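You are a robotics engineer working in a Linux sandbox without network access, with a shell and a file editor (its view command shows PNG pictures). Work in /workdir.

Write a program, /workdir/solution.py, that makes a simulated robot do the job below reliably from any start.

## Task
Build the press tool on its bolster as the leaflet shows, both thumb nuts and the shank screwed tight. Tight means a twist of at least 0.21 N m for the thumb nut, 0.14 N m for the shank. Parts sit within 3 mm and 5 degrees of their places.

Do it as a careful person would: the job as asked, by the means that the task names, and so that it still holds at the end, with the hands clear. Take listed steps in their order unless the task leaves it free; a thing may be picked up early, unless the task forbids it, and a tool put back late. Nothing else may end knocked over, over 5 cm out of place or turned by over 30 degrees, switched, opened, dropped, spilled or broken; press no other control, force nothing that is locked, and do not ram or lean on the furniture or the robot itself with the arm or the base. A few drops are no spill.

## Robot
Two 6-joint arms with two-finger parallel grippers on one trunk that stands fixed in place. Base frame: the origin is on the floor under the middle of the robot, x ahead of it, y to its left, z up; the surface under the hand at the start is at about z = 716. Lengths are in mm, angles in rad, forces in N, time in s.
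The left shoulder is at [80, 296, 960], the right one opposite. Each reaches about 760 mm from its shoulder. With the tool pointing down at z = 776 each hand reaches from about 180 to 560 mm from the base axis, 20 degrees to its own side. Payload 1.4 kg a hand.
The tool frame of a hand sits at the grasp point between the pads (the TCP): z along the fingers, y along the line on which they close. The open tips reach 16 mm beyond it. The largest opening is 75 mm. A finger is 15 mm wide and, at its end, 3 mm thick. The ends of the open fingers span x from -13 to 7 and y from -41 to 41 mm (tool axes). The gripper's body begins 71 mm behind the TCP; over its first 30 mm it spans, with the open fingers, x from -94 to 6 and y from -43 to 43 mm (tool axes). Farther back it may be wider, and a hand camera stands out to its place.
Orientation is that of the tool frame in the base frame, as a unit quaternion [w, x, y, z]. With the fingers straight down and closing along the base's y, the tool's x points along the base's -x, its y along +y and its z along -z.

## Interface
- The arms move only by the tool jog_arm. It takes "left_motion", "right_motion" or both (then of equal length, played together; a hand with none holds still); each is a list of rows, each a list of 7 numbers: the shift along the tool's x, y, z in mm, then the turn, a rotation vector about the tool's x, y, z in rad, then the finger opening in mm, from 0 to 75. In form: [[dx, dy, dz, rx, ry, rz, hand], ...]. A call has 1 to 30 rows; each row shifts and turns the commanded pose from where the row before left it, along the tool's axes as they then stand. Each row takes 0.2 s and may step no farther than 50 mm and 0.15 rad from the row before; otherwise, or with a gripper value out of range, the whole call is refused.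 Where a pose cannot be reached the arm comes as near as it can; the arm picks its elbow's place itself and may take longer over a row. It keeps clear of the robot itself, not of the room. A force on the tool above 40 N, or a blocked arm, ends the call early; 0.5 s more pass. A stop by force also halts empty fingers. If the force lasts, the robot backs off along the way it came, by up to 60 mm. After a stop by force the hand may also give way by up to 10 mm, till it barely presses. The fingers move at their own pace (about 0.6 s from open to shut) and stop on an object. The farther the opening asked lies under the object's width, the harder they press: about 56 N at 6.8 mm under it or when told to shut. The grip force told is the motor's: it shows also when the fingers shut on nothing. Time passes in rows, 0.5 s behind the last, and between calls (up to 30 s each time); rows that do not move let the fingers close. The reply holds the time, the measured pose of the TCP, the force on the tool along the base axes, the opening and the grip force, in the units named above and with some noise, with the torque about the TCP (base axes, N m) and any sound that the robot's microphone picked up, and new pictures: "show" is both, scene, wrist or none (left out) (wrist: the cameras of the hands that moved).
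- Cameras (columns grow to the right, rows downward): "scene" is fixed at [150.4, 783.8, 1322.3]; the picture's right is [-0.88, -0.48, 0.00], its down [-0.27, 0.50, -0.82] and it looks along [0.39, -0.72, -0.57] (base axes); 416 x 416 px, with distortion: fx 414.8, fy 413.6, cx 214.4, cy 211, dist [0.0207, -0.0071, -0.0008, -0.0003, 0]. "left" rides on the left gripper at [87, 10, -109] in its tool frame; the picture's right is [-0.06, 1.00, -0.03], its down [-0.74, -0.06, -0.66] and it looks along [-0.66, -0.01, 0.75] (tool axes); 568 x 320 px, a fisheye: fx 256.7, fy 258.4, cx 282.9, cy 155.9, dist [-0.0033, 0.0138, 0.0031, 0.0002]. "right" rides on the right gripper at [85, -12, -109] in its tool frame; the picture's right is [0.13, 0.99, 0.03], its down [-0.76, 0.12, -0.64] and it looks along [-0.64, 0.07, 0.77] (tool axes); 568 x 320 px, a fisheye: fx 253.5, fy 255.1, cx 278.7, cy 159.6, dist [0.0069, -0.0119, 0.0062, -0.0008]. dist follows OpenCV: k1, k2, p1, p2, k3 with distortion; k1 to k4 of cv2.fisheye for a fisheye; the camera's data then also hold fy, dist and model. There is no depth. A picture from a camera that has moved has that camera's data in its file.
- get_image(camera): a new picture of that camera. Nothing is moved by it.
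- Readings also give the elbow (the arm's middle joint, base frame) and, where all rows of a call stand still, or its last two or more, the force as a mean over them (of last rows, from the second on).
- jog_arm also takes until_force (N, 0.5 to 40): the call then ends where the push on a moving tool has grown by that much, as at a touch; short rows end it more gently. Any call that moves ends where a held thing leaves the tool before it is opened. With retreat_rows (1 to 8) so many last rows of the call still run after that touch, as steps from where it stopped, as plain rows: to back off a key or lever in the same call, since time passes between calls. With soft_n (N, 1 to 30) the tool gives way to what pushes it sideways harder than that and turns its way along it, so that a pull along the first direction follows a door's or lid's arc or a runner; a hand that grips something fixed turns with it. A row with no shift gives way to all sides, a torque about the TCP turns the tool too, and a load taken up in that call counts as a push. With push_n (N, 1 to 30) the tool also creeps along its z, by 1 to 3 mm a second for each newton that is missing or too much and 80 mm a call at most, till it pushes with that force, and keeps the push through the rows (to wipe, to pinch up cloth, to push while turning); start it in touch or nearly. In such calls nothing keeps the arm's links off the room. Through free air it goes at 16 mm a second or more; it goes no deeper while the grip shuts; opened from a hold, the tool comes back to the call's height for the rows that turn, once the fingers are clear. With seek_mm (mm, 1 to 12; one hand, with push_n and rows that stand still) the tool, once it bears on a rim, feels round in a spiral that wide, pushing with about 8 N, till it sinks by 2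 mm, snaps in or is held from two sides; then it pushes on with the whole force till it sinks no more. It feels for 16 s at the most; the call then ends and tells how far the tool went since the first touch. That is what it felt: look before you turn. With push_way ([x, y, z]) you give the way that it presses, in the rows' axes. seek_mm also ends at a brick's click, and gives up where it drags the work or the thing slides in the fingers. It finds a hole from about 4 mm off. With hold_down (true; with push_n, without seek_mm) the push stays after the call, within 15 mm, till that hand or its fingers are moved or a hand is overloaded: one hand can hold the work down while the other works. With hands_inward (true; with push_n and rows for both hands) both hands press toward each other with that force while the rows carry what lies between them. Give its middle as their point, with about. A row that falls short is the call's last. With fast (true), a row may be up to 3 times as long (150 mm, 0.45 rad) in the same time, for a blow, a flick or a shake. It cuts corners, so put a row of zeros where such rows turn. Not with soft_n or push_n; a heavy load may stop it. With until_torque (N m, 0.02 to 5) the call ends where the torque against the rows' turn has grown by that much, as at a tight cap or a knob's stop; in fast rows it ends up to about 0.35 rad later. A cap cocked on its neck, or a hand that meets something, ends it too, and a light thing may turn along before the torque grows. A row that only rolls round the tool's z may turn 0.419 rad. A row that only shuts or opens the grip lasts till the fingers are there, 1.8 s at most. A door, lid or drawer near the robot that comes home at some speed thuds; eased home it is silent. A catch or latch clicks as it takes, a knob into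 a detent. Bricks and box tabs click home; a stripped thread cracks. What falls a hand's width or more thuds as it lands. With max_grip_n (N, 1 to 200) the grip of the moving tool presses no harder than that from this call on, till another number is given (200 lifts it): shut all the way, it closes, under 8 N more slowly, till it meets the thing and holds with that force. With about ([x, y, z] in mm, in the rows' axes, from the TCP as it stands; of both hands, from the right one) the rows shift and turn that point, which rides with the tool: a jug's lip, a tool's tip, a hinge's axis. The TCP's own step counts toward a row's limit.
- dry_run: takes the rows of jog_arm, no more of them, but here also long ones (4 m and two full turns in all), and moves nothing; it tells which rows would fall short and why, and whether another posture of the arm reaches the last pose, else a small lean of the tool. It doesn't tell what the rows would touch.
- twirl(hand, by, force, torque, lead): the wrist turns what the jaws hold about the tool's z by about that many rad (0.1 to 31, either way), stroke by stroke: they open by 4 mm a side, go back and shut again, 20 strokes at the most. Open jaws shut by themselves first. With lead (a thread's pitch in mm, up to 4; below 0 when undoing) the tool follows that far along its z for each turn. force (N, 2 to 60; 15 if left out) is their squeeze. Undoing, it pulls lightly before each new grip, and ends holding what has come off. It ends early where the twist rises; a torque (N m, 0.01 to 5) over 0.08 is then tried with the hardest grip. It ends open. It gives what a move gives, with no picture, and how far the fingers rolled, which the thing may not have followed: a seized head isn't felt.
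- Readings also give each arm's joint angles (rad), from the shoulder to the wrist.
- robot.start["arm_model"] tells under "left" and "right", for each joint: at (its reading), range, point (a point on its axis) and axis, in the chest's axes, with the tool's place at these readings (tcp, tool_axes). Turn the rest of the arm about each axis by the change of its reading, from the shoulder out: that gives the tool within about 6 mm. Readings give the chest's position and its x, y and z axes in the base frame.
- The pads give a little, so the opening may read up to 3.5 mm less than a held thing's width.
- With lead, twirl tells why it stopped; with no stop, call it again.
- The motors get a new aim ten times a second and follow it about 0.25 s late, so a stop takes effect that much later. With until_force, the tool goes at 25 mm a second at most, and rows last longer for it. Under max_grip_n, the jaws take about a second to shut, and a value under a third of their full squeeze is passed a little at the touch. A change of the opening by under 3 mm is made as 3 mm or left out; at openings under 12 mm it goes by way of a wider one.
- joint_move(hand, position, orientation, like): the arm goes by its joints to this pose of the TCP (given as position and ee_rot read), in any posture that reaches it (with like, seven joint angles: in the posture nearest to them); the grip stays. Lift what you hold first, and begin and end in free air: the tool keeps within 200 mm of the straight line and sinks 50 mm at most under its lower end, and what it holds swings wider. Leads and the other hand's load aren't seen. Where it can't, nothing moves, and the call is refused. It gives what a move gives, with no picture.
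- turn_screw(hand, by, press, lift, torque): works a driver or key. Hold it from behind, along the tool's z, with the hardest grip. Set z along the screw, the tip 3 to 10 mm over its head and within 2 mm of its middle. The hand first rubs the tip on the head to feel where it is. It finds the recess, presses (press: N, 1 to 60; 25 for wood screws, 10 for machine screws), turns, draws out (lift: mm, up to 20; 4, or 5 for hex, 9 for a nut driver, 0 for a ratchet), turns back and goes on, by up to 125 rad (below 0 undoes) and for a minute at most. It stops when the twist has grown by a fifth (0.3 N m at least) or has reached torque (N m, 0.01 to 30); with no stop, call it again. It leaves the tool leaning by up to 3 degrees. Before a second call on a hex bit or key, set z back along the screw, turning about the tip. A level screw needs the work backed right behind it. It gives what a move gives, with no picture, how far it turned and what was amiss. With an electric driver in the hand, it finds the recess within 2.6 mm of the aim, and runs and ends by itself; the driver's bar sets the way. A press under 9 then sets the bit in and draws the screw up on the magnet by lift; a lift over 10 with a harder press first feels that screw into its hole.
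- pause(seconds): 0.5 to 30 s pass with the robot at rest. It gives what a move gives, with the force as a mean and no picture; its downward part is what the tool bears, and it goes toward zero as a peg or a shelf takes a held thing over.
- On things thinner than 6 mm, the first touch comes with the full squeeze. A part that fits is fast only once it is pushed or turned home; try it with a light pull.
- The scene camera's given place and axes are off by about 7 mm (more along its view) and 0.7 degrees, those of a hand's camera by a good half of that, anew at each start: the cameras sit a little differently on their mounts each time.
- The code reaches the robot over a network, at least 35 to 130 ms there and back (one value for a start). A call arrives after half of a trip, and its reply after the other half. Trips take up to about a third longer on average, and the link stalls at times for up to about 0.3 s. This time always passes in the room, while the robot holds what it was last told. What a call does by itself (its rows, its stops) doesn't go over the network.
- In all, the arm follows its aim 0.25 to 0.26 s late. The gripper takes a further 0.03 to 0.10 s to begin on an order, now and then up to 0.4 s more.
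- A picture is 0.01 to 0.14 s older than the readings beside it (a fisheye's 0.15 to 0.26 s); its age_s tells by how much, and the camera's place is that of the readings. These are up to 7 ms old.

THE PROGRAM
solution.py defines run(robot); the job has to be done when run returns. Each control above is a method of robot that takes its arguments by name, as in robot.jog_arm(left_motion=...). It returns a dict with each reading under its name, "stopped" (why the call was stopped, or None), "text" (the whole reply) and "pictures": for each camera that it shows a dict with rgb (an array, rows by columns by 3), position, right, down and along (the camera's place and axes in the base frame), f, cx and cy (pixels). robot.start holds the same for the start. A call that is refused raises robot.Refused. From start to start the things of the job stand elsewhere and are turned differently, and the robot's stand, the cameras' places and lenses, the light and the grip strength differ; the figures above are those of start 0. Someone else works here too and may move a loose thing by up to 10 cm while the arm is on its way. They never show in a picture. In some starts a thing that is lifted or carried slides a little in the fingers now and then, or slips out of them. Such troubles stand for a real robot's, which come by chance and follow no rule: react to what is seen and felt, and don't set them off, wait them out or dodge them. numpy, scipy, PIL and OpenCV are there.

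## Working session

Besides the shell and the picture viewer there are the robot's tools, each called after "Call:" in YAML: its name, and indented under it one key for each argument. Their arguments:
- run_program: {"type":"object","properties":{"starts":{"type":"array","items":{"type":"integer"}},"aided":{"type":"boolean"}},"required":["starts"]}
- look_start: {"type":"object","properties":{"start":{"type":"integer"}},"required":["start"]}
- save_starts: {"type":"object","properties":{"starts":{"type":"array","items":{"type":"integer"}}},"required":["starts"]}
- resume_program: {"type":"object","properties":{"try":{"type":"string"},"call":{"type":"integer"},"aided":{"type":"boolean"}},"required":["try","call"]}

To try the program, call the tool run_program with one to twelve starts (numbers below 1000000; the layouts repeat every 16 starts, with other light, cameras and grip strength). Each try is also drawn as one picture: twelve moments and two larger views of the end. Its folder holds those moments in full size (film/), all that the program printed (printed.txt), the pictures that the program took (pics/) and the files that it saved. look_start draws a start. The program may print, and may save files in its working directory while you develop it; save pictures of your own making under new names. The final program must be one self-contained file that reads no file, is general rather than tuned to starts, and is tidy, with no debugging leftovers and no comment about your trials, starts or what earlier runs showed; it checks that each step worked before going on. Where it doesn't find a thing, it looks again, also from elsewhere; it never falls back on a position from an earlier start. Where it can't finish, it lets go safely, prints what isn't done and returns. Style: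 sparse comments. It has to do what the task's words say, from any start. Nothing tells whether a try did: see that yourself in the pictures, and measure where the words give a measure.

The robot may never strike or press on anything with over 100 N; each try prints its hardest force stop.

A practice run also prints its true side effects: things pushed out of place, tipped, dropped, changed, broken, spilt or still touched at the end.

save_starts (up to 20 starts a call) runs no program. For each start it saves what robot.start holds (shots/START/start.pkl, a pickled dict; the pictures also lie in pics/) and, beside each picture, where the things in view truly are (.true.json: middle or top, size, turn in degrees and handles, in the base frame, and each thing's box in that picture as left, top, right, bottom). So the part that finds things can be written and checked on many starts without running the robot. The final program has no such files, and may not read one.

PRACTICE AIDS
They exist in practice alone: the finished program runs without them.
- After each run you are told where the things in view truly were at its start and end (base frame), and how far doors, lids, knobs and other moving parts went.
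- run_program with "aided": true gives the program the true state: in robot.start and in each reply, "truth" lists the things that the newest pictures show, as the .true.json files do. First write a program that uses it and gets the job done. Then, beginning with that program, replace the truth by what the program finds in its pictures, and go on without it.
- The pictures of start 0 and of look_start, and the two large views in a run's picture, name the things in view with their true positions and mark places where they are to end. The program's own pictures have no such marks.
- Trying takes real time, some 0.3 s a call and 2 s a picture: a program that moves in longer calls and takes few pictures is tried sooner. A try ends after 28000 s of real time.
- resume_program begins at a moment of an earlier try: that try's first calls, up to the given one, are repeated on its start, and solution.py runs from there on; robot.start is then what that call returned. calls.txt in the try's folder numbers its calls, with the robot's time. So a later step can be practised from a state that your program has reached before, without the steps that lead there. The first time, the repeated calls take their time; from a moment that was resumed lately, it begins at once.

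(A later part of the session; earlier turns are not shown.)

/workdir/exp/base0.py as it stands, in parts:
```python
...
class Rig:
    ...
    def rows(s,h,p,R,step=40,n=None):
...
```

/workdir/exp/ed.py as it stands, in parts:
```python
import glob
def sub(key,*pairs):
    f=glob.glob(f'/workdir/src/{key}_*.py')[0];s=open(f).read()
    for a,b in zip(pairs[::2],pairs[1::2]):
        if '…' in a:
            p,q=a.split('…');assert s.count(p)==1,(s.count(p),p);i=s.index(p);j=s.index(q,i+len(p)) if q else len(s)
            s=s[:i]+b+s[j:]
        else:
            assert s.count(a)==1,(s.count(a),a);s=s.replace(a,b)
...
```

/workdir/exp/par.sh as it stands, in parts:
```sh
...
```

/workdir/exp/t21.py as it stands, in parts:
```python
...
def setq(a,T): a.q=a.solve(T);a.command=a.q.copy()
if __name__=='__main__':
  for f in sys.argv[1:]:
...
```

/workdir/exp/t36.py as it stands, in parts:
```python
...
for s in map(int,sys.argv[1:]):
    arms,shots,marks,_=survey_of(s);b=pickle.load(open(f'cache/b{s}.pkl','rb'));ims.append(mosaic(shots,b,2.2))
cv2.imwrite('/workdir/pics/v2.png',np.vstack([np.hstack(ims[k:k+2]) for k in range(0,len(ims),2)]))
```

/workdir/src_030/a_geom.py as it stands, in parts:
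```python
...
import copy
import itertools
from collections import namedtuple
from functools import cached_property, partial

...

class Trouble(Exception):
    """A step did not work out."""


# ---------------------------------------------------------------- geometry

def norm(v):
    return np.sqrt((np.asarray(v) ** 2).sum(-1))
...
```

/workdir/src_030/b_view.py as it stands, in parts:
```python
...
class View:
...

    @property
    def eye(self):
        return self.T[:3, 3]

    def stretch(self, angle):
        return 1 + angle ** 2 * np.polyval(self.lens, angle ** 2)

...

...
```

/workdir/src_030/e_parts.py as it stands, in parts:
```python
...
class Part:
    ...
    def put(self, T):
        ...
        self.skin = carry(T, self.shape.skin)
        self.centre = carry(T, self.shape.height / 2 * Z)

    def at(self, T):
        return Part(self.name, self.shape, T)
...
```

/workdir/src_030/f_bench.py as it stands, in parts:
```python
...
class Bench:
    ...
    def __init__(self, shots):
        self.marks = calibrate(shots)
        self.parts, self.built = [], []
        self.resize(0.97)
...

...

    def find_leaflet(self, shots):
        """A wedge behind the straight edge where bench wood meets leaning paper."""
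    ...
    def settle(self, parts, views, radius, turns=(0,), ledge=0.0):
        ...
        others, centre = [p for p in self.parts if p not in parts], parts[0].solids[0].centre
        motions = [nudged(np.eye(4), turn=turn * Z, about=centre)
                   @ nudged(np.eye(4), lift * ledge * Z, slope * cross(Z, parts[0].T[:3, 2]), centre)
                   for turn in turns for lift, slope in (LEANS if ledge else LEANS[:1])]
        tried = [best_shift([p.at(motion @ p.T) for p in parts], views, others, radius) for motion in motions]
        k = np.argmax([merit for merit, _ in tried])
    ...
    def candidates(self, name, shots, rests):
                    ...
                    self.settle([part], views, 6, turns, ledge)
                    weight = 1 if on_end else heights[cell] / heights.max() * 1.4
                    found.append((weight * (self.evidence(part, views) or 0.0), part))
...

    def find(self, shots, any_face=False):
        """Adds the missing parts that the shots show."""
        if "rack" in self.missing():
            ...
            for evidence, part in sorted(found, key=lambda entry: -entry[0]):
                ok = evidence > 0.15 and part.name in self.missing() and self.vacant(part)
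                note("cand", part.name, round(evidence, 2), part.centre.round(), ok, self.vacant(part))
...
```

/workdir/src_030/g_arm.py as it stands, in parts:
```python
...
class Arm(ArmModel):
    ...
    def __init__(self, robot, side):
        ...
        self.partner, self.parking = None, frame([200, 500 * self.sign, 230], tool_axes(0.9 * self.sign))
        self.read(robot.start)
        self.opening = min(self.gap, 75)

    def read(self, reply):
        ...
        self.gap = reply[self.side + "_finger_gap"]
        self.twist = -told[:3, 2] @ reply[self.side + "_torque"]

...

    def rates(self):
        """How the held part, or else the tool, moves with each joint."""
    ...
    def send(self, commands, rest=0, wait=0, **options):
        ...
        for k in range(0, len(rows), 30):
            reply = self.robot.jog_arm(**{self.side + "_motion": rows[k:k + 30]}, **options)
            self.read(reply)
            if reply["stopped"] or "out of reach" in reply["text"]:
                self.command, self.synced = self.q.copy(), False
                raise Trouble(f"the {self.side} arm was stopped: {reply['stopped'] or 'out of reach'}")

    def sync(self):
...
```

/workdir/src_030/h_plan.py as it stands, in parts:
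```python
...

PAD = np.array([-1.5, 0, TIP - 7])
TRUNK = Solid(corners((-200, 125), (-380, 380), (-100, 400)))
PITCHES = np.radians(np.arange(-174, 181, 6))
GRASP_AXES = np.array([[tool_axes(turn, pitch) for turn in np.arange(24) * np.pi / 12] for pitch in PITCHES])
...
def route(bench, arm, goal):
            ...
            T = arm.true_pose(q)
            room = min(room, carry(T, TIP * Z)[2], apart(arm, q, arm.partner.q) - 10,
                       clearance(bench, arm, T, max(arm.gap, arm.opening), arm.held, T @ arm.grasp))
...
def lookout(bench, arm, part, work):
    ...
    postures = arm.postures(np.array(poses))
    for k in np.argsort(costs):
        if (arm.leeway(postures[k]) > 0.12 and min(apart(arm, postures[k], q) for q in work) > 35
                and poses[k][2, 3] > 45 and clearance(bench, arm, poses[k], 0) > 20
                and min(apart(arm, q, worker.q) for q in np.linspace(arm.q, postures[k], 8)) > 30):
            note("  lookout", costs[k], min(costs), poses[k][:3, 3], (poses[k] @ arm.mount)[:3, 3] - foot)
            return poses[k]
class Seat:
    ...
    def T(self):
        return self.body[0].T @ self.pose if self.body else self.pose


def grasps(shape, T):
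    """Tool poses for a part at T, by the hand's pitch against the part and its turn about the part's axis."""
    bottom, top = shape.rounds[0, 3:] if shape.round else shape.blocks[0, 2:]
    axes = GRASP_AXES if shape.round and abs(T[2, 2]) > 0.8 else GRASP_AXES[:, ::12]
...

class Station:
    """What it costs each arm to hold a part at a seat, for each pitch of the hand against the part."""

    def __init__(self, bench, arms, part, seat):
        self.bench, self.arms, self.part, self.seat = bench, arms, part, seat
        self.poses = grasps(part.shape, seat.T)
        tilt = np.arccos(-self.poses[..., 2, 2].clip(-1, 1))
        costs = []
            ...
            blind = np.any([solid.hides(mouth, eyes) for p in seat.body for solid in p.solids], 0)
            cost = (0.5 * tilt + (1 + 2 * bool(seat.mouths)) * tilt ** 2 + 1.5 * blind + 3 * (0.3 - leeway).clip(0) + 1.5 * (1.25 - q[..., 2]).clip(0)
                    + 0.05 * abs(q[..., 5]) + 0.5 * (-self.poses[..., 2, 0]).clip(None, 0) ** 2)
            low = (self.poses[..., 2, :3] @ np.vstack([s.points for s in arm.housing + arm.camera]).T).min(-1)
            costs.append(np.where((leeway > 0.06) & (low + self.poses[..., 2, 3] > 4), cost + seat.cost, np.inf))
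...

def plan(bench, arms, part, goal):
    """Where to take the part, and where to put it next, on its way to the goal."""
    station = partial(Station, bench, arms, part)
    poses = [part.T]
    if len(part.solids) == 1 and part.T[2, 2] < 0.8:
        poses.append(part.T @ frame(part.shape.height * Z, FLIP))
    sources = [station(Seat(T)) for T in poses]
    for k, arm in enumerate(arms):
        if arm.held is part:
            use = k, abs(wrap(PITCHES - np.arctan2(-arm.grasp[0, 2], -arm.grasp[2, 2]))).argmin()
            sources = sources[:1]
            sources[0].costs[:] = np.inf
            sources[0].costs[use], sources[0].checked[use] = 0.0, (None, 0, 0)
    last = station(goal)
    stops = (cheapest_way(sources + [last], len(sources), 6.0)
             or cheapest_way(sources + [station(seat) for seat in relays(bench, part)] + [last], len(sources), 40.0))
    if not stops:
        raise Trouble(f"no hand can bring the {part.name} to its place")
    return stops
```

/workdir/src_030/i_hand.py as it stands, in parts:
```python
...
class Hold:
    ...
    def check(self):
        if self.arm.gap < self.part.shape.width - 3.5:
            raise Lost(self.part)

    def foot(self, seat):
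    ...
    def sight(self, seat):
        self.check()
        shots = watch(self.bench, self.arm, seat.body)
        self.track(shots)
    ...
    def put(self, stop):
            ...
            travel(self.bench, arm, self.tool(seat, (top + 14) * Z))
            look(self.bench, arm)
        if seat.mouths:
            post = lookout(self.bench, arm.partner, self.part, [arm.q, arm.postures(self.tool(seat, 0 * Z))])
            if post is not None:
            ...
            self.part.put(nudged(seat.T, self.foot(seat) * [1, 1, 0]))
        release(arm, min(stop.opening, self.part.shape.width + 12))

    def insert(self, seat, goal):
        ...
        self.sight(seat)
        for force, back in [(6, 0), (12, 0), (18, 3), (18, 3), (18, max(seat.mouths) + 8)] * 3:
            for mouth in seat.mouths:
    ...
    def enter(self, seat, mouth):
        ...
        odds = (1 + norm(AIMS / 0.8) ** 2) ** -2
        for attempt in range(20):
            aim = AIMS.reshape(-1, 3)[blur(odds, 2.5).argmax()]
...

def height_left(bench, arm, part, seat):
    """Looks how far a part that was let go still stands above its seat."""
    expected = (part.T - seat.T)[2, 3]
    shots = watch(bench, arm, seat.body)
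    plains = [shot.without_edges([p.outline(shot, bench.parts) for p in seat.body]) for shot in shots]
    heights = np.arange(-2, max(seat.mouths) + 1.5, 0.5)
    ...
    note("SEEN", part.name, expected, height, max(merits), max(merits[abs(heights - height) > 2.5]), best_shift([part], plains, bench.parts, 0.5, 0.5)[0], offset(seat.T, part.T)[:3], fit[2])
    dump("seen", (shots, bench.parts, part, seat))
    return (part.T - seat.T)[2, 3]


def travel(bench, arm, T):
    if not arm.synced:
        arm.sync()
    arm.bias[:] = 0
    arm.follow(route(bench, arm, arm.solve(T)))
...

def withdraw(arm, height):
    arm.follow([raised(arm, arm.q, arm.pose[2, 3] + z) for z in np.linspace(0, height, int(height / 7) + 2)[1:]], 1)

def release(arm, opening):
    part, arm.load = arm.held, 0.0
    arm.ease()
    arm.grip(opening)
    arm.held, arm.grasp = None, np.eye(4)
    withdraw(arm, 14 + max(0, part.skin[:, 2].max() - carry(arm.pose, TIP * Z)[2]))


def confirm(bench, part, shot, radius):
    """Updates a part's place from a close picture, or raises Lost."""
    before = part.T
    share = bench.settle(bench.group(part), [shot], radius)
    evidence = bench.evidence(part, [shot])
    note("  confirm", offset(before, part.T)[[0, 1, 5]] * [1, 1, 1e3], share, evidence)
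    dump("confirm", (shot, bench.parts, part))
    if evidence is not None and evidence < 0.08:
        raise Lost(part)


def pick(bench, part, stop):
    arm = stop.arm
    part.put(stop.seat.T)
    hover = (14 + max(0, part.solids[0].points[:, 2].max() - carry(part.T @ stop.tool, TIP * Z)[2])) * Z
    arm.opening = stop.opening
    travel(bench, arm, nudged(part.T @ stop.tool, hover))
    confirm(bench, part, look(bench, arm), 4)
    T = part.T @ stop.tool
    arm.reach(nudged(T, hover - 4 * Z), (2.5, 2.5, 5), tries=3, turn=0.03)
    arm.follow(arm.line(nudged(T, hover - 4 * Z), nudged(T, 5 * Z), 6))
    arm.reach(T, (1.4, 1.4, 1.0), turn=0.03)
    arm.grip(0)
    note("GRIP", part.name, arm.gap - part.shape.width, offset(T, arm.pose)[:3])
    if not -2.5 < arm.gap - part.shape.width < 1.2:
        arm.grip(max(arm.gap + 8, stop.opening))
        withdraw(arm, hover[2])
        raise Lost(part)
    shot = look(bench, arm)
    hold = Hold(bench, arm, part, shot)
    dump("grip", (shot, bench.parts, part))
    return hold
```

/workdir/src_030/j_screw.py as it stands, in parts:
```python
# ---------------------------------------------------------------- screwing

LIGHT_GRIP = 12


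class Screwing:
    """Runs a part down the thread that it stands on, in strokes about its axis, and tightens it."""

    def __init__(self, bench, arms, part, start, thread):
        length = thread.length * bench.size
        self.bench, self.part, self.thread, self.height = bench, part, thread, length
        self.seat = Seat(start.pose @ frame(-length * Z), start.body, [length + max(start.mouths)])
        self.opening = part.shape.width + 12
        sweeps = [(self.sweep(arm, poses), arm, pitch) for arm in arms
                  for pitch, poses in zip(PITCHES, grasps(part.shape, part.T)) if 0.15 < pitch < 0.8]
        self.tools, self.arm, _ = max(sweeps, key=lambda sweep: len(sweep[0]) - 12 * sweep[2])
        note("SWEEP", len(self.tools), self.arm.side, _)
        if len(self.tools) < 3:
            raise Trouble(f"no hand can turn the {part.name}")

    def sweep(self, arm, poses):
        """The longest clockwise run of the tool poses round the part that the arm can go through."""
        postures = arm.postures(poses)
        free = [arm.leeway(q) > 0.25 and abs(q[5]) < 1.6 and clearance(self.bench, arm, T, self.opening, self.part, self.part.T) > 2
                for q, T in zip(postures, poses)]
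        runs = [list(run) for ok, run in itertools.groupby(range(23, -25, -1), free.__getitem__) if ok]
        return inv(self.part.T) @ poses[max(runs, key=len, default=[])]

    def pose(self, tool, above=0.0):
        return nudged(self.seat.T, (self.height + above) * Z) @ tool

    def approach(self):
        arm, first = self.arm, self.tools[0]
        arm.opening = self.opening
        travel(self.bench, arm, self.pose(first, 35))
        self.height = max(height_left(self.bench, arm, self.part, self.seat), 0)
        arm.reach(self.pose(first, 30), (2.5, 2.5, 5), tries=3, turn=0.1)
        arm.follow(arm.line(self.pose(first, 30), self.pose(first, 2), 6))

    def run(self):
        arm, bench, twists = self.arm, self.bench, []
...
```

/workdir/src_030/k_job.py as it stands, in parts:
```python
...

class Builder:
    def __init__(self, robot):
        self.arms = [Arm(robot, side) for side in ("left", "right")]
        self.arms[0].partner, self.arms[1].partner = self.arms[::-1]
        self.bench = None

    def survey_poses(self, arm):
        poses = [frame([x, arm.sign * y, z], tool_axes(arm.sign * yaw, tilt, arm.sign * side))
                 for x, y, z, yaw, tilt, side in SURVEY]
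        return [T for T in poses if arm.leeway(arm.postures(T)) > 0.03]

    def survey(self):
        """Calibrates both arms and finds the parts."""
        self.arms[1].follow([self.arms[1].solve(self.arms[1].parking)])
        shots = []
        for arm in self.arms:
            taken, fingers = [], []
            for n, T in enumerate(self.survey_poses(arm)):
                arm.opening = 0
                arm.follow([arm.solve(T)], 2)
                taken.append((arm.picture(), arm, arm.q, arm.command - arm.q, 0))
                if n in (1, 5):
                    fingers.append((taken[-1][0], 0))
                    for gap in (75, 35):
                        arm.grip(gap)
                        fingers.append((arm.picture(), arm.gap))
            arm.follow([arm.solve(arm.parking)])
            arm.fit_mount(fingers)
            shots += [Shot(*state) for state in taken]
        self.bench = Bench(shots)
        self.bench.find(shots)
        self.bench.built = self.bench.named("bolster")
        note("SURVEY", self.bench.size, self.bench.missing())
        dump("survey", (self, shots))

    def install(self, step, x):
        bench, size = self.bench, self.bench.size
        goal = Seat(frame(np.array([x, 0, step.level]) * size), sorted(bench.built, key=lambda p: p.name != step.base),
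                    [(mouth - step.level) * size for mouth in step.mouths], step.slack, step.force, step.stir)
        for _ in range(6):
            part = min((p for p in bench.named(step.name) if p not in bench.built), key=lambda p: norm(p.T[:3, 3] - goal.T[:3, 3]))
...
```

```bash
cd /workdir/exp && cat > /tmp/e.py <<'E'
from ed import sub
sub('a','import itertools\n','import itertools\n','from functools import','from contextlib import suppress\nfrom functools import',
'''class Trouble(Exception):
    """A step did not work out."""
''','''class Trouble(Exception):
    """A move did not work out, but may on another try."""


class Failure(Exception):
    """The job cannot be finished."""
''')
sub('h','PAD = np.array([-1.5, 0, TIP - 7])\n','PAD = np.array([-1.5, 0, TIP - 7])\nTIPS = np.array(FINGER[0][:4])\n',
'apart(arm, q, arm.partner.q) - 10,','apart(arm, q, arm.partner.q) - 22,',
'''    for k in np.argsort(costs):
        if (arm.leeway(postures[k]) > 0.12 and min(apart(arm, postures[k], q) for q in work) > 35
''','''    for berth, k in itertools.product((worker.berth, worker.berth - 15), np.argsort(costs)):
        if (arm.leeway(postures[k]) > 0.12 and min(apart(arm, postures[k], q) for q in work) > berth
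''','note("  lookout", costs[k]','note("  lookout", berth, costs[k]',
'''        return self.body[0].T @ self.pose if self.body else self.pose
''','''        return self.body[0].T @ self.pose if self.body else self.pose

    def holds(self, part):
        miss = inv(self.T) @ part.T
        return norm(miss[:2, 3]) < 3 and -12 < miss[2, 3] < 2.6 and miss[2, 2] > 0.99
''',
'def grasps(shape, T):…class Station:','''def pinches(axes, spots):
    """Tool poses with these axes that have the pads at the spots, or as low as the bench allows."""
    poses = np.tile(np.eye(4), (*axes.shape[:2], 1, 1))
    poses[..., :3, :3], poses[..., :3, 3] = axes, spots - axes @ PAD
    poses[..., 2, 3] = np.maximum(poses[..., 2, 3], 1.3 - (axes[..., 2, :] @ TIPS.T).min(-1))
    return poses


def square_grasps(shape, T):
    """Tool poses for a part at T, by the hand's pitch against the part and its turn about the part's axis."""
    bottom, top = shape.rounds[0, 3:] if shape.round else shape.blocks[0, 2:]
    axes = GRASP_AXES if shape.round and abs(T[2, 2]) > 0.8 else GRASP_AXES[:, ::12]
    end = np.where(np.cos(PITCHES) > -0.01, 1, -1)[:, None]
    overhang = (end[..., None] * axes[..., 2, :] @ (PAD - TIPS).T).max(-1)
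    depth = np.minimum(min(0.42 * (top - bottom), 30), top - bottom - 1.5 - overhang)
    return pinches(T[:3, :3] @ axes, carry(T, (np.where(end > 0, top, bottom) - end * depth)[..., None] * Z))


def rough_grasps(shape, T):
    """Tool poses that take a plate or a lying part aslant or by its ends: only good for moving it on the bench."""
    yaws = heading(T[:3, 2 * shape.round]) + np.array((-0.55, -0.3, 0.3, 0.55) + (1.2, 1.57, 1.94) * shape.round)
    axes = np.array([[tool_axes(yaw + turn, tilt) for turn in (0, np.pi)] for yaw in yaws for tilt in np.linspace(-0.9, 0.9, 13)])
    middle = carry(T, (shape.height if shape.round else shape.blocks[0, 3]) / 2 * Z)
    return pinches(axes.reshape(-1, 2 - shape.round, 3, 3), middle)


def span(shape, tool):
    """How wide a part is between the fingers of a tool that has this pose against it."""
    points = carry(inv(tool), shape.skin)
    between = FINGERS[1][0].distance(points * [1, 0, 1]) < 1
    return 2 * abs(points[between, 1]).max(initial=shape.width / 2)


''',
'''    """What it costs each arm to hold a part at a seat, for each pitch of the hand against the part."""

    def __init__(self, bench, arms, part, seat):
        self.bench, self.arms, self.part, self.seat = bench, arms, part, seat
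        self.poses = grasps(part.shape, seat.T)
''','''    """What it costs each arm to hold a part at a seat, for each of the square or the rough grasps."""

    def __init__(self, bench, arms, part, seat, square=True):
        self.bench, self.arms, self.part, self.seat, self.square = bench, arms, part, seat, square
        self.poses = (square_grasps if square else rough_grasps)(part.shape, seat.T)
''',
'''            cost = (0.5 * tilt + (1 + 2 * bool(seat.mouths)) * tilt ** 2 + 1.5 * blind + 3 * (0.3 - leeway).clip(0) + 1.5 * (1.25 - q[..., 2]).clip(0)
''','''            cost = (0.5 * tilt + (1 + 2 * bool(seat.mouths)) * tilt ** 2 + 1.5 * blind
                    + 3 * (0.3 - leeway).clip(0) + 1.5 * (1.25 - q[..., 2]).clip(0)
''',
'    def check(self, k, pitch):…def relays(','''    def check(self, k, grasp):
        """Settles the cost for one arm and grasp, with the room that the hand has."""
        arm, part, best, choice = self.arms[k], self.part, np.inf, None
        for turn in np.argsort(self.by_turn[k, grasp]):
            tool = inv(self.seat.T) @ self.poses[grasp, turn]
            width = span(part.shape, tool)
            for opening, lift in itertools.product(np.minimum([width + 16, width + 9], 75), {0, self.seat.slack}):
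                cost = self.by_turn[k, grasp, turn] + 0.043 * (width + 16 - opening) + 0.6 * (lift > 0)
                if cost < best and opening > width + 6:
                    T = nudged(self.seat.T, lift * Z)
                    room = min(clearance(self.bench, arm, T @ tool, gap, part, T) for gap in (opening, width))
                    cost += 0.12 * max(0, 8 - room) + 0.6 * max(0, 3 - room) if room > 1 else np.inf
                    if cost < best:
                        best, choice = cost, Stop(arm, part, self.seat, self.square, tool, opening, lift)
        self.costs[k, grasp], self.checked[k, grasp] = best, choice

    def as_held(self):
        """If a hand has the part already, leaves only the grasp that it has."""
        for k, arm in enumerate(self.arms):
            if arm.held is self.part:
                use = k, abs(wrap(PITCHES - np.arctan2(-arm.grasp[0, 2], -arm.grasp[2, 2]))).argmin()
                self.costs[:] = np.inf
                self.costs[use], self.checked[use] = 0.0, None
        return self


def cheapest_way(stations, sources, limit=40.0):
    """The first two stops on the best way from one of the first stations to the last, if there is one."""
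    while True:
        costs = np.array([station.costs.ravel() for station in stations])
        legs = costs[:, None] + costs + 2.0
        total, before, _ = dijkstra(legs.min(-1), indices=range(sources), min_only=True, return_predecessors=True)
        if total[-1] > limit:
            return []
        way, grasps = [len(stations) - 1], stations[0].costs.shape[1]
        while way[0] >= sources:
            way.insert(0, before[way[0]])
        uses = [(stations[n], divmod(legs[a, b].argmin(), grasps)) for a, b in zip(way, way[1:]) for n in (a, b)]
        if all(use in station.checked for station, use in uses):
            note("  way", total[-1], [(s.seat.T[:3, 3].round(), u[0], round(np.degrees(PITCHES[u[1]])) if s.square else "r%d" % u[1], round(s.costs[u], 2)) for s, u in uses])
            return [station.checked[use] for station, use in uses[:2]]
        for station, use in uses:
            if use not in station.checked:
                station.check(*use)


''',
'class Station:','Stop = namedtuple("Stop", "arm part seat square tool opening lift")\n\n\nclass Station:',
'def plan(bench, arms, part, goal):…','''def plan(bench, arms, part, goal):
    """Where to take a part, and where to put it next, on its way to the goal."""
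    station = partial(Station, bench, arms, part)
    sources, last = [station(Seat(part.T)).as_held()], station(goal)
    if len(part.solids) == 1 and part.T[2, 2] < 0.8 and not any(arm.held for arm in arms):
        sources.append(station(Seat(part.T @ frame(part.shape.height * Z, FLIP))))
    return (cheapest_way(sources + [last], len(sources), 6.0)
            or cheapest_way(sources + [station(seat) for seat in relays(bench, part)] + [last], len(sources)))


def plan_aside(bench, arms, part, square=True):
    """Where to take a part, and where to leave it handy."""
    seats = [seat for seat in relays(bench, part) if square or abs(seat.T[2, 2] - part.T[2, 2]) < 0.5]
    stations = [Station(bench, arms, part, seat, square) for seat in seats + [Seat(part.T)]]
    stations[-1].as_held()
    return seats and cheapest_way(stations, len(seats))[::-1]


def next_moves(bench, arms, part, goal):
    """Moves that get a part nearer to its goal, the best first; a neighbour may have to make way."""
    neighbours = sorted((p for p in bench.parts if p is not part and bench.loose(p)), key=part.gap_to)
    for other in neighbours:
        if other.lying and part.gap_to(other) < 1.5:
            yield plan_aside(bench, arms, other) or plan_aside(bench, arms, other, square=False)
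    yield plan(bench, arms, part, goal)
    for other in [part] + [p for p in neighbours if part.gap_to(p) < 60]:
        yield plan_aside(bench, arms, other)
        if other.lying or not other.shape.round:
            yield plan_aside(bench, arms, other, square=False)


''')
sub('e','''        self.centre = carry(T, self.shape.height / 2 * Z)
''','''        self.centre = carry(T, self.shape.height / 2 * Z)
        self.lying = self.shape.round and abs(T[2, 2]) < 0.8
''')
sub('f','self.parts, self.built = [], []','self.parts, self.built, self.missed = [], [], []',
'''    def find_leaflet(''','''    def loose(self, part):
        return self.group(part)[0].name not in ("bolster", "rack")

    def forget(self, part):
        self.parts.remove(part)
        self.missed.append(part)

    def doubts(self, part):
        """How often such a part has been missed at this place."""
        return sum(p.name == part.name and norm(p.centre - part.centre) < 6 for p in self.missed)

    def find_leaflet(''',
'''        motions = [nudged(np.eye(4), turn=turn * Z, about=centre)
''','''        steps = 32 * np.arange(-(radius // 32), radius // 32 + 1)
        motions = [nudged(np.eye(4), jump, turn * Z, centre)
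''','''                   for turn in turns for lift,''','''                   for jump in corners(steps, steps, [0]) for turn in turns for lift,''',
'views, others, radius) for motion','views, others, min(radius, 16)) for motion',
'def find(self, shots, any_face=False):','def find(self, shots, least, any_face):',
'"""Adds the missing parts that the shots show."""','"""Adds the missing parts for which the shots give at least this much evidence."""',
'ok = evidence > 0.15 and','ok = evidence > least and',
'weight = 1 if on_end else heights[cell] / heights.max() * 1.4','weight = 0.7 ** self.doubts(part) * (1 if on_end else heights[cell] / heights.max() * 1.4)')
sub('g','''        self.read(robot.start)
''','''        self.berth = 55
        self.read(robot.start)
''','self.twist = -told[:3, 2] @ reply[self.side + "_torque"]','self.twist = reply[self.side + "_torque"][2]',
'''    def rates(self):''','''    @property
    def slipped(self):
        return self.held and self.gap < self.held.shape.width - 3.5

    def rates(self):''',
'''            reply = self.robot.jog_arm(**{self.side + "_motion": rows[k:k + 30]}, **options)
''','''            reply = self.robot.jog_arm(**{self.side + "_motion": rows[k:k + 30]}, **options)
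''','''                self.command, self.synced = self.q.copy(), False
''','''                self.command, self.synced = self.q.copy(), False
                self.berth += 15 * ("other arm" in reply["text"])
''')
sub('i','''    def __init__(self, bench, arm, part, shot):…    def track(''','''    def __init__(self, bench, arm):
        self.bench, self.arm, self.part = bench, arm, arm.held
        self.spin = np.eye(4)

''','''        if self.arm.gap < self.part.shape.width - 3.5:
            raise Lost(self.part)
''','''        if self.arm.slipped:
            raise Trouble(f"the {self.part.name} slipped from the fingers")
''','''            look(self.bench, arm)
        if seat.mouths:''','''            look(self.bench, arm)
        self.check()
        if seat.mouths:''',
'''        release(arm, min(stop.opening, self.part.shape.width + 12))''','''        self.check()
        release(arm, min(stop.opening, arm.gap + 12))''',
'max(seat.mouths) + 8)] * 3:','max(seat.mouths) + 8)] * 2:','for attempt in range(20):','for attempt in range(12):',
'''def height_left(bench, arm, part, seat):
    """Looks how far a part that was let go still stands above its seat."""''','''def height_left(bench, arm, part, seat, least=-1.0):
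    """Looks how far a part that was let go still stands above its seat; least is how clearly it has to show."""''',
'for p in seat.body]) for shot in shots]','for p in seat.body if p is not part]) for shot in shots]',
'''    dump("seen", (shots, bench.parts, part, seat))
''','''    dump("seen", (shots, bench.parts, part, seat))
    if best_shift([part], plains, bench.parts, 0.5, 0.5)[0] < least:
        raise Lost(part)
''',
'''    if not arm.synced:
        arm.sync()
    arm.bias[:] = 0''','''    arm.bias[:] = 0''',
'def withdraw(arm, height):','''def make_room(bench, arm):
    """Parks the other arm; this one goes first if it is in the way."""
    try:
        park(bench, arm.partner)
    except Trouble:
        arm.partner.sync()
        park(bench, arm)
        park(bench, arm.partner)


def withdraw(arm, height):''',
'def release(arm, opening):…','''def release(arm, opening):
    covered = arm.held.skin[:, 2].max() - carry(arm.pose, TIP * Z)[2] if arm.held else 30
    arm.load = 0.0
    arm.ease()
    arm.grip(opening)
    arm.held, arm.grasp = None, np.eye(4)
    withdraw(arm, 14 + max(0, covered))


def confirm(bench, part, shot):
    """Updates a part's place from a close picture, or raises Lost."""
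    before, (radius, least) = part.T, (4, 0.08) if part.shape.round else (12, 0.35)
    share = bench.settle(bench.group(part), [shot], radius)
    evidence = bench.evidence(part, [shot])
    note("  confirm", offset(before, part.T)[[0, 1, 5]] * [1, 1, 1e3], share, evidence)
    dump("confirm", (shot, bench.parts, part))
    if evidence is not None and min(evidence, share - 0.2) < least * 0.5 ** bench.doubts(part):
        raise Lost(part)


def pick(bench, stop):
    arm, part = stop.arm, stop.part
    part.put(stop.seat.T)
    hover = (14 + max(0, part.solids[0].points[:, 2].max() - carry(part.T @ stop.tool, TIP * Z)[2])) * Z
    make_room(bench, arm)
    arm.opening = stop.opening
    travel(bench, arm, nudged(part.T @ stop.tool, hover))
    confirm(bench, part, look(bench, arm))
    T = part.T @ stop.tool
    arm.reach(nudged(T, hover - 4 * Z), (2.5, 2.5, 5), tries=3, turn=0.03)
    arm.follow(arm.line(nudged(T, hover - 4 * Z), nudged(T, 5 * Z), 6))
    arm.reach(T, (1.4, 1.4, 1.0), turn=0.03)
    arm.grip(0)
    note("GRIP", part.name, arm.gap - part.shape.width, offset(T, arm.pose)[:3])
    if not part.shape.width - 2.5 < arm.gap < (span(part.shape, stop.tool) + 1.2 if stop.square else 75):
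        release(arm, max(arm.gap + 8, stop.opening))
        raise Lost(part)
    shot = look(bench, arm)
    if not stop.square:
        bench.settle([part], [shot], 8, np.linspace(-0.6, 0.6, 25))
    arm.held, arm.grasp, arm.load = part, inv(shot.tool) @ part.T, STEEL * part.shape.volume
    if stop.square:
        Hold(bench, arm).track([shot])
    dump("grip", (shot, bench.parts, part))


''')
open('/workdir/src/j_screw.py','w').write('''# ---------------------------------------------------------------- screwing

class Screwing:
    """Turns a part on the thread that it stands on, in strokes of the hand about the part's axis."""

    def __init__(self, bench, arms, part, start, thread):
        self.bench, self.part, self.thread = bench, part, thread
        self.length, self.opening = thread.length * bench.size, part.shape.width + 12
        self.seat = Seat(start.pose @ frame(-self.length * Z), start.body, [self.length + max(start.mouths)])
        self.height = (part.T - self.seat.T)[2, 3]
        sweeps = [(self.sweep(arm, poses), arm, pitch) for arm in arms
                  for pitch, poses in zip(PITCHES, square_grasps(part.shape, self.seat.T)) if 0.15 < pitch < 0.9]
        self.tools, self.arm, _ = max(sweeps, key=lambda sweep: len(sweep[0]) - 12 * sweep[2] - 99 * (len(sweep[0]) < 3))
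        note("SWEEP", len(self.tools), self.arm.side, _)
        if len(self.tools) < 3:
            raise Failure(f"no hand can turn the {part.name}")

    def sweep(self, arm, poses):
        """The longest clockwise run of the tool poses round the part that the arm can go through."""
        free = [arm.leeway(q) > 0.25 and abs(q[5]) < 1.6
                and clearance(self.bench, arm, T, self.opening, self.part, self.seat.T) > 1
                for q, T in zip(arm.postures(poses), poses)]
        runs = [list(run) for ok, run in itertools.groupby(range(23, -25, -1), free.__getitem__) if ok]
        return inv(self.seat.T) @ poses[max(runs, key=len, default=[])]

    def pose(self, tool, above=0.0):
        return nudged(self.seat.T, (max(self.height, 0) + above) * Z) @ tool

    def measure(self):
        self.height = height_left(self.bench, self.arm, self.part, self.seat, 0.12)

    def approach(self):
        arm, first = self.arm, self.tools[0]
        make_room(self.bench, arm)
        arm.opening = self.opening
        travel(self.bench, arm, self.pose(first, 40))
        self.measure()
        arm.reach(self.pose(first, 35), (2.5, 2.5, 5), tries=3, turn=0.1)
        arm.follow(arm.line(self.pose(first, 35), self.pose(first, 2), 6))

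    def run_down(self, goal):
        """Screws the part on until it stands that high above its seat, or sits on it."""
        advance, squeeze = self.thread.pitch * self.bench.size * (len(self.tools) - 1) / 24, 12
        self.approach()
        while self.height > goal + advance / 2:
            before, count = self.height, int(min(self.height - goal, 2.7) / advance + 0.5)
            for _ in range(count):
                self.stroke(self.tools, squeeze, 3.0 * (self.height > self.length - 2))
                self.height -= advance
            self.part.put(nudged(self.seat.T, (before + self.height) / 2 * Z))
            self.measure()
            if before - self.height < 0.3 * count * advance:
                if self.height < 2:
                    break
                if squeeze > 30:
                    raise Trouble(f"the {self.part.name} does not take the thread")
                squeeze += 8
                self.stroke(self.tools[::-1], squeeze, 3.0)
        withdraw(self.arm, 40)

    def path(self, tools):
        """Brings the open hand to the first of these poses; returns the joint angles for all."""
        path = [self.arm.solve(self.pose(tool)) for tool in tools]
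        nearest = norm(np.array(path) - self.arm.q).argmin()
        if nearest:
            self.arm.follow(path[nearest - 1::-1], wait=1, fast=True)
            self.arm.sync()
        self.arm.reach(self.pose(tools[0]), (3, 3, 2), tries=3, turn=0.15)
        return path

    def let_go(self):
        arm, gap = self.arm, self.arm.gap
        arm.load = 0.0
        arm.ease()
        arm.opening = self.opening
        self.path(self.tools)
        if gap < self.part.shape.width - 4:
            raise Trouble(f"the fingers missed the {self.part.name}")

    def stroke(self, tools, squeeze, push):
        """One turn of the hand with a light grip, which slips once the part is home."""
        arm, path = self.arm, self.path(tools)
        arm.opening, arm.load = 0, -push
        arm.follow(path[1:], wait=1, fast=True, max_grip_n=squeeze)
        note("STROKE", true_of(arm, self.part), self.height, (path[-1] - arm.q) * 1e3, arm.twist, arm.gap, DEV.last[arm.side + "_finger_force"])
        self.let_go()

    def twists(self, tools, opening):
        """Turns the hand in small steps and tells the twist that it feels after each."""
        path = self.path(tools)
        self.arm.grip(opening)
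        for a, b in zip(path, path[1:]):
            for q in ((a + b) / 2, b):
                self.arm.follow([q])
                yield self.arm.twist

    def tighten(self):
        """Turns with the full grip until the twist is well over the one asked, against that of an empty turn."""
        skip, asked = max(0, len(self.tools) - 7) // 2, self.thread.twist
        self.tools = self.tools[skip:skip + 7]
        self.approach()
        idle, reached = ndimage.median_filter(list(self.twists(self.tools, self.opening)), 3, mode="mirror"), 0.0
        note("IDLE", (idle * 100).round())
        for _ in range(10):
            felt, before = [0.0, 0.0], reached
            for twist, friction in zip(self.twists(self.tools, 0), idle):
                felt.append(twist - friction)
                reached = np.mean(felt[-3:])
                if reached > asked + 0.13:
                    break
            note("TIGHT", self.part.name, true_of(self.arm, self.part), (np.array(felt[2:]) * 100).round(), self.arm.gap, DEV.last[self.arm.side + "_finger_force"])
            self.let_go()
            if reached > asked + 0.13 or asked + 0.05 < reached < before + 0.03:
                withdraw(self.arm, 40)
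                return
        raise Trouble(f"the {self.part.name} does not get tight")


''')
sub('k','class Builder:…','''class Builder:
    def __init__(self, robot):
        self.arms = [Arm(robot, side) for side in ("left", "right")]
        self.arms[0].partner, self.arms[1].partner = self.arms[::-1]
        self.bench, self.stop, self.snags = None, None, 0
        self.tasks = []
        for step in STEPS:
            self.tasks += [("fit", step, x) for x in step.places]
            self.tasks += [("tighten", step, x) for x in step.places[::-1] + step.places[1:] if step.thread]

    @property
    def holder(self):
        return next((arm for arm in self.arms if arm.held), None)

    def survey_poses(self, arm, turn=0.0):
        poses = [frame([x, arm.sign * y, z], tool_axes(arm.sign * yaw + turn, tilt, arm.sign * side))
                 for x, y, z, yaw, tilt, side in SURVEY]
        return [T for T in poses if arm.leeway(arm.postures(T)) > 0.03]

    def survey(self):
        """Calibrates both arms and finds the parts."""
        def visit(arm, T, rest):
            try:
                arm.follow([arm.solve(T)], rest)
            except Trouble:
                arm.sync()

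        visit(self.arms[1], self.arms[1].parking, 0)
        shots = []
        for arm in self.arms:
            taken, fingers = [], []
            for n, T in enumerate(self.survey_poses(arm)):
                arm.opening = 0
                visit(arm, T, 2)
                taken.append((arm.picture(), arm, arm.q, arm.command - arm.q, 0))
                if n in (1, 5):
                    fingers.append((taken[-1][0], 0))
                    for gap in (75, 35):
                        arm.grip(gap)
                        fingers.append((arm.picture(), arm.gap))
            visit(arm, arm.parking, 0)
            arm.fit_mount(fingers)
            shots += [Shot(*state) for state in taken]
        self.bench = Bench(shots)
        for least, any_face in ((0.24, False), (0.2, True)):
            self.bench.find(shots, least, any_face)
        self.search("bolster")
        self.bench.built = self.bench.named("bolster")
        note("SURVEY", self.bench.size, self.bench.missing())
        dump("survey", (self, shots))

    def posts(self, near, turn=0.0):
        """(arm, pose) for the free poses of the survey, sorted by how near to a point they look."""
        free = [(arm, T) for arm in self.arms if not arm.held for T in self.survey_poses(arm, turn)
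                if clearance(self.bench, arm, T, 0) > 12]
        return sorted(free, key=lambda post: norm(carry(post[1] @ post[0].mount, 280 * Z) - near))

    def tour(self, posts):
        shots = []
        for arm, T in sorted(posts, key=lambda post: (post[0].parked, post[0].side)):
            make_room(self.bench, arm)
            arm.opening = 0
            try:
                travel(self.bench, arm, T)
                shots.append(look(self.bench, arm))
            except Trouble:
                arm.sync()
        return shots

    def search(self, name):
        """If such a part is missing, looks for it: near where it was last, then all over, then from other sides."""
        bench, shots = self.bench, []
        near = bench.missed[-1].centre * [1, 1, 0] if bench.missed else 450 * X
        for turn, first, last, least in ((0, 0, 4, 0.32), (0, 4, 10, 0.28), (0, 10, None, 0.22), (0.6, 0, None, 0.14)):
            if name in bench.missing():
                shots += self.tour(self.posts(near, turn)[first:last])
                bench.find(shots, least, any_face=True)
                note("SEARCH", name, near, len(shots), [(p.centre, p.T[2, 2]) for p in bench.named(name)])
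                dump("search", (shots, bench))
        if name in bench.missing():
            raise Failure(f"a {name} is nowhere to be seen")

    def shoved(self, group):
        """Looks whether the rack or the bolster was moved with all that it carries, and follows it."""
        before = group[0].T
        shots = self.tour(self.posts(group[0].centre)[:4])
        if self.bench.settle(group, shots, 112) > 0.55 and norm((group[0].T - before)[:3, 3]) > 3:
            return True
        move_all(group, before @ inv(group[0].T))
        return False

    def move(self, part, goal):
        """Moves the part one leg toward its goal, or what is in its way aside."""
        bench = self.bench
        if not self.holder:
            note("PLAN", part.name, part.centre)
            stops = next(filter(None, next_moves(bench, self.arms, part, goal)), None)
            if not stops:
                raise Failure(f"no hand can bring the {part.name} to its place")
            self.stop, self.snags = stops[1], 0
            pick(bench, stops[0])
        arm = self.holder
        if self.stop.square:
            onward = arm.held.name == part.name and self.snags < 2
            stops = plan(bench, self.arms, arm.held, goal) if onward else plan_aside(bench, self.arms, arm.held)
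            self.stop = stops[1] if stops else self.stop
        Hold(bench, arm).put(self.stop)
        if self.stop.seat is goal:
            height_left(bench, arm, self.stop.part, goal)

    def fit(self, step, goal):
        """Works on bringing a part into its seat; True once it has been seen there."""
        bench = self.bench
        self.search(step.name)
        part = min(set(bench.named(step.name)) - set(bench.built), key=lambda p: norm((p.T - goal.T)[:3, 3]))
        if self.holder or not goal.holds(part):
            self.move(part, goal)
            return False
        if step.thread:
            # One nut alone would tip the head plate, so the first stops just short of it.
            last = all(p in bench.built or p is part for p in bench.named(step.name))
            Screwing(bench, self.arms, part, goal, step.thread).run_down(-0.4 if last else 0.3)
        elif part.shape.round:
            part.put(goal.T)
        bench.built.append(part)
        return True

    def tighten(self, step, goal):
        part = min(self.bench.named(step.name), key=lambda p: norm((p.T - goal.T)[:3, 3]))
        Screwing(self.bench, self.arms, part, goal, step.thread).tighten()
        return True

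    def recover(self, setback):
        """Frees the hands after a setback, and sees to a part that has gone astray."""
        bench = self.bench
        self.snags += 1
        for arm in self.arms:
            if not arm.synced:
                arm.send([], 4)
                arm.sync()
            if arm.slipped:
                part, seat = arm.held, self.stop.seat
                part.put(arm.pose @ arm.grasp)
                release(arm, part.shape.width + 9)
                if seat.mouths and norm((part.T - seat.T)[:2, 3]) < 12:
                    height_left(bench, arm, part, seat, 0.2)
                else:
                    bench.forget(part)
            elif not arm.held and arm.opening == 0 and not arm.parked:
                release(arm, arm.gap + 12)
        if isinstance(setback, Lost):
            part = setback.part
            if (bench.loose(part) or not self.shoved(bench.group(part))) and part not in bench.built:
                bench.forget(part)
        if self.holder:
            make_room(bench, self.holder)

    def persist(self, action):
        """Repeats an action until it tells that it is done."""
        setback = None
        for _ in range(14):
            try:
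                if setback:
                    self.recover(setback)
                    setback = None
                if action():
                    return
            except (Trouble, ValueError, cv2.error) as trouble:
                note("TROUBLE", trouble, "" if isinstance(trouble, Trouble) else traceback.format_exc())
                print(f"Trying again: {trouble}.")
                setback = trouble
        raise Failure("too many tries came to nothing")

    def build(self):
        while self.tasks:
            action, step, x = self.tasks[0]
            dump("state_" + action + "_" + step.name, self)
            self.persist(partial(getattr(self, action), step, self.seat(step, x)))
            self.tasks.pop(0)
        dump("state_end", self)

    def seat(self, step, x):
        size, body = self.bench.size, sorted(self.bench.built, key=lambda p: p.name != step.base)
        mouths = [(mouth - step.level) * size for mouth in step.mouths]
        return Seat(frame(np.array([x, 0, step.level]) * size), body, mouths, step.slack, step.force, step.stir)

    def retire(self):
        """Lets go of what is held, on the bench if it can, and takes the hands away."""
        with suppress(Trouble):
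            self.recover(None)
            if self.holder:
                stops = self.stop.square and plan_aside(self.bench, self.arms, self.holder.held)
                Hold(self.bench, self.holder).put(stops[1] if stops else self.stop)
        for arm in self.arms * 2:
            with suppress(Trouble):
                if arm.held:
                    release(arm, arm.gap + 12)
                park(self.bench, arm)


def run(robot):
    builder = Builder(robot)
    try:
        builder.survey()
        builder.build()
        print("The press tool is built and screwed tight.")
    except (Failure, Trouble, robot.Refused) as reason:
        left = dict.fromkeys(f"{action} {step.name}" for action, step, _ in builder.tasks)
        print(f"Stopped: {reason}. Not done: {', '.join(left)}.")
    if builder.bench:
        builder.retire()
''')
E
python /tmp/e.py 2>&1 || (cp /tmp/e.py ./_e.py && python _e.py); cd .. && python build.py
```

```text
Traceback (most recent call last):
  File "/tmp/e.py", line 1, in <module>
    from ed import sub
ModuleNotFoundError: No module named 'ed'
2263 lines 113895 bytes
```

```bash
cd /workdir/exp && cat > _e.py <<'E'
from ed import sub
sub('j','''        if nearest:
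            self.arm.follow(path[nearest - 1::-1], wait=1, fast=True)
''','''        if nearest or self.arm.opening == 0:
            self.arm.opening = self.opening
            self.arm.follow(path[:max(nearest, 1)][::-1], wait=1, fast=True)
''','''        arm.ease()
        arm.opening = self.opening
        self.path''','''        arm.ease()
        self.path''','"""Brings the open hand to the first of these poses; returns the joint angles for all."""','"""Opens the hand and brings it to the first of these poses; returns the joint angles for all."""')
sub('k','arm.opening == 0 and not arm.parked:','arm.opening == 0 and arm.gap > 3:')
E
python _e.py; cat > t20.py <<'E'
from off import *
import off,types
np.set_printoptions(precision=1)
L=[];off.note=lambda *a:L.append(a)
def fake(s):
    arms=survey_of(s)[0];b=pickle.load(open(f'cache/b{s}.pkl','rb'));b.built=b.named('bolster');b.missed=[]
    for p in b.parts: p.put(p.T)
    return arms,b
def goal_of(bench,step,x):
    return Builder.seat(types.SimpleNamespace(bench=bench),step,x)
if __name__=='__main__':
  for s in map(int,sys.argv[1:]):
    arms,bench=fake(s);size=bench.size;out=[];t=time.time()
    for step in STEPS:
        for x in step.places:
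            goal=goal_of(bench,step,x)
            c=[p for p in bench.named(step.name) if p not in bench.built]
            if not c: continue
            part=min(c,key=lambda p:norm(p.T[:3,3]-goal.T[:3,3]));txt=[];cost=0
            for _ in range(5):
                stops=next(filter(None,next_moves(bench,arms,part,goal)),None)
                if not stops: txt.append('FAIL'+str(part.centre.round()));cost=99;break
                a,b=stops;u=L[-1][2];cost+=u[0][3]+u[1][3]+2
                txt.append((a.part.name[:3]+'!')*(a.part is not part)+'LR'[u[0][1]]+str(u[0][2])+'^'*int(b.lift>0))
                a.part.put(b.seat.T)
                if b.seat is goal: break
            else: txt.append('LOOP')
            if cost>6.5: out.append(step.name[:3]+':'+'>'.join(txt)+f'({cost-2:.1f})')
            part.put(goal.T);bench.built.append(part)
            if step.thread:
                try:
                    S=Screwing(bench,arms,part,goal,step.thread);out.append(f'[{L[-1][1]}{L[-1][2][0]}{np.degrees(L[-1][3]):.0f}]')
                except Failure: out.append('[NOSCREW]')
                part.put(goal.T@frame(-step.thread.length*Z))
    print(s%16,round(time.time()-t),*out)
E
export OMP_NUM_THREADS=1; time ./par.sh t20.py 96 97 98 3 100 5 102 7 104 9 10 11 108 109 110 111
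```

```text
0 14 str:Rr36>R18(5.6) spr:L42(6.3) [12l12] [12l12] [12l12]
1 16 [12l12] [12l12] [13r12]
2 9 dow:R54(6.8) dow:L42(4.9) die:L48(7.1) spa:R48^(6.1) spa:FAIL[730. 139.   5.](97.0) str:R0>L48(7.2) pil:L36>R24(6.0) spr:FAIL[790. 238.  21.](97.0) pun:R18>R0>R0>R0>R0>LOOP(8.8) thi:L0>R-30(7.1) thi:R36(6.6) hea:R0>R0>R0>R0>R0>LOOP(8.0) [7r30] [8r30] sha:R
3 14 thi:R48(5.9) [13r12] [12l12] [11r12]
4 12 thi:L0>R-12(5.3) thi:L36(5.2) [10r18] [10r18] sha:L96>R-42(8.2) [11r24]
5 15 [13r12] [12l12] sha:L-54(4.7) [12r12]
6 11 str:Rr19>R36(5.7) thi:L42(5.5) [10l30] [13l12] sha:Lr148>L-42(6.9) [10l18]
7 16 [12r12] [12l12] sha:L108>R-42(6.0) [13r12]
8 11 hea:sha!R-60>R48(8.6) [10l12] [11l12] sha:R-90>L-42(5.7) [10l12]
9 11 spr:L42^(5.2) [12r12] [12l12] sha:R-102>R-42(6.2) [12r12]
10 12 [12r12] [12r12] [12r12]
11 11 [12r12] [12r12] [12r12]
12 11 die:R0>L30(6.6) pun:R24>L24(4.7) thi:L36>R42(9.3) [7l30] [12l12] [8l24]
13 15 die:Rr23>R12(5.6) [12r12] [12r12] sha:Lr174>R-42(6.5) [13r12]
14 17 thi:L24>R0(5.2) [12r12] [13r12] sha:L66(5.3) [12r12]
15 16 [12l12] [13l12] sha:Lr169>L66(7.3) [12l12]
real	1m47.103s
user	3m31.279s
sys	0m0.539s
```

```bash
cd /workdir && cat > exp/res.py <<'E'
def resumed(robot):
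    job=undump(STATE,robot)
    job.arms[0].partner, job.arms[1].partner = job.arms[::-1]
    job.bench.resize(job.bench.size)
    for p in job.bench.parts:
        p.shape=job.bench.shapes[p.name];p.put(p.T)
    for arm in job.arms:
        arm.read(robot.start)
    if hasattr(job,'tasks'): job.tasks=[(a,next(s for s in STEPS if s.name==t.name),x) for a,t,x in job.tasks]
    return job
def experiment(robot):
    job=resumed(robot)
    try: job.build()
    except Failure as why: note("FAILURE",why);print("FAILURE",why)
    job.retire()
E
cat exp/res.py > exp/e34.py; cat >> exp/e34.py <<'E'
def experiment(robot):
    job=resumed(robot);DEV.aided=1;DEV.cap=4200
    job.stop,job.snags,job.bench.missed,job.tasks=None,0,[],[]
    for p in job.bench.parts: p.cue="gleam" if p.colour=="gold" else p.colour
    for arm in job.arms: arm.berth=55
    for step in STEPS[-2:]:
        job.tasks += [("fit", step, x) for x in step.places]
        job.tasks += [("tighten", step, x) for x in step.places[::-1] + step.places[1:] if step.thread]
    try: job.build()
    except Failure as why: note("FAILURE",why);print("FAILURE",why)
    job.retire()
E
cd exp; cat > _e.py <<'E'
from ed import sub
sub('z','replies=[], pics=0)','replies=[], pics=0, cap=8000, began=time.time())',
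'''            DEV.calls += 1
''','''            if time.time() - DEV.began > DEV.cap:
                raise RuntimeError('wall cap')
            DEV.calls += 1
''','''    DEV.last = robot.start
''','''    DEV.last, DEV.began = robot.start, t
''')
E
python _e.py
cat > t38.py <<'E'
# lookout cost by berth
from t20 import *
for s in map(int,sys.argv[1:]):
    arms,bench=fake(s);out=[]
    for a in arms:
        a.__class__=Arm;a.sign=1 if a.side=='left' else -1
        a.parking=frame([200, 500 * a.sign, 230], tool_axes(0.9 * a.sign));a.held=None;a.grasp=np.eye(4)
    arms[0].partner,arms[1].partner=arms[::-1]
    for step in STEPS:
        for x in step.places:
            goal=goal_of(bench,step,x)
            part=min([p for p in bench.named(step.name) if p not in bench.built],key=lambda p:norm(p.T[:3,3]-goal.T[:3,3]))
            for _ in range(3):
                stops=next(filter(None,next_moves(bench,arms,part,goal)),None)
                if not stops: break
                a,b=stops;a.part.put(b.seat.T)
                if b.seat is goal:
                    w=b.arm;top=max(goal.mouths)+14;part.put(nudged(goal.T,top*Z))
                    w.q=w.command=w.postures(part.T@b.tool);w.gap=part.shape.width
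                    o=w.partner;o.q=o.command=o.postures(o.parking);r=[]
                    for berth in (35,55):
                        w.berth=berth;p=lookout(bench,o,part,[w.q,w.postures(goal.T@b.tool)])
                        r.append((L[-1][2],L[-1][1]) if p is not None else (9,0))
                    if r[1][0]>r[0][0]+0.25 or r[1][0]>2 or r[1][1]<55: out.append(f'{step.name[:3]}:{r[0][0]:.1f}/{r[1][0]:.1f}'+'*'*(r[1][1]<55))
                    break
            part.put(goal.T);bench.built.append(part)
    print(s%16,*out)
E
cat > t39.py <<'E'
# re-finding one part from the 4 nearest survey shots with any face
from t20 import *
for s in map(int,sys.argv[1:]):
    arms,bench=fake(s);shots=survey_of(s)[1];out=[];t=time.time()
    for part in [p for p in bench.parts if bench.loose(p)]:
        bench.parts.remove(part);near=part.centre*[1,1,0]+[40,30,0]
        order=sorted(shots,key=lambda h:norm(carry(h.T,280*Z)-near));res='none'
        for n,least in ((4,.32),(10,.28),(99,.22)):
            del L[:]
            bench.find(order[:n],least,True)
            if part.name not in bench.missing():
                new=bench.parts.pop();c=[l for l in L if l[0]=='cand']
                up=new.T[2,2]*part.T[2,2];sym=len(part.solids)==1
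                good=norm(new.centre-part.centre)<3 and (abs(new.T[:3,2]@part.T[:3,2]) if sym else new.T[:3,2]@part.T[:3,2])>0.9
                res='' if good and n==4 else f'{n}'+('' if good else f'BAD{c[0][2]}/{c[1][2]},d{norm(new.centre-part.centre):.0f},z{new.T[2,2]:.0f}');break
        if res: out.append(part.name[:4]+':'+res)
        bench.parts.append(part)
    print(s%16,round(time.time()-t),*out,flush=True)
E
export OMP_NUM_THREADS=1; A="96 97 98 3 100 5 102 7 104 9 10 11 108 109 110 111"; (./par.sh t38.py $A > t38.out 2>&1; ./par.sh t39.py $A > t39.out 2>&1) > /dev/null 2>&1 &
sleep 45; cat t38.out; cd ..; python build.py exp/e34.py runs/028_start9/0929_state_thumb_nut.pkl; sed -n 26,40p exp/off.py
```

```text
2295 lines 546017 bytes
    r=(arms,shots,marks,st['truth']);pickle.dump(r,open(fn,'wb'));return r
def u8(a,g=1.): return (255*(np.clip(a,0,255)/255)**g).astype(np.uint8)[...,::-1].copy()
def note(*a): pass
def mosaic(shots,b,step=1.6,z=8):
    xs=np.arange(110,860,step);ys=np.arange(-680,680,step);g=corners(xs,ys,[z]).reshape(len(xs),len(ys),3);t=0;n=1e-9
    for v in shots:
        px=v.pixels(g);r=v.eye-g;w=v.sample(px,v.open_pixels).clip(0,1).round()*(r[...,2]/norm(r))**8*(200/norm(r))**2
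        t=t+w[...,None]*v.sample(px);n=n+w[...,None]
    im=u8(t/n,0.8)
    P=lambda p:((p[:,[1,0]]-[ys[0],xs[0]])/step).round().astype(np.int32)
    for p in b.parts:
        cv2.polylines(im,[cv2.convexHull(P(p.skin+4*unit(p.skin-p.centre)))],True,(255,0,255),1)
    cv2.polylines(im,[cv2.convexHull(P(b.leaflet.points))],True,(0,255,255),1)
    for c in cv2.findContours((b.margin>0).astype(np.uint8),cv2.RETR_LIST,cv2.CHAIN_APPROX_NONE)[0]:
        cv2.polylines(im,[P(CELLS[c[:,0,1],c[:,0,0]])],True,(255,255,0),1)
```

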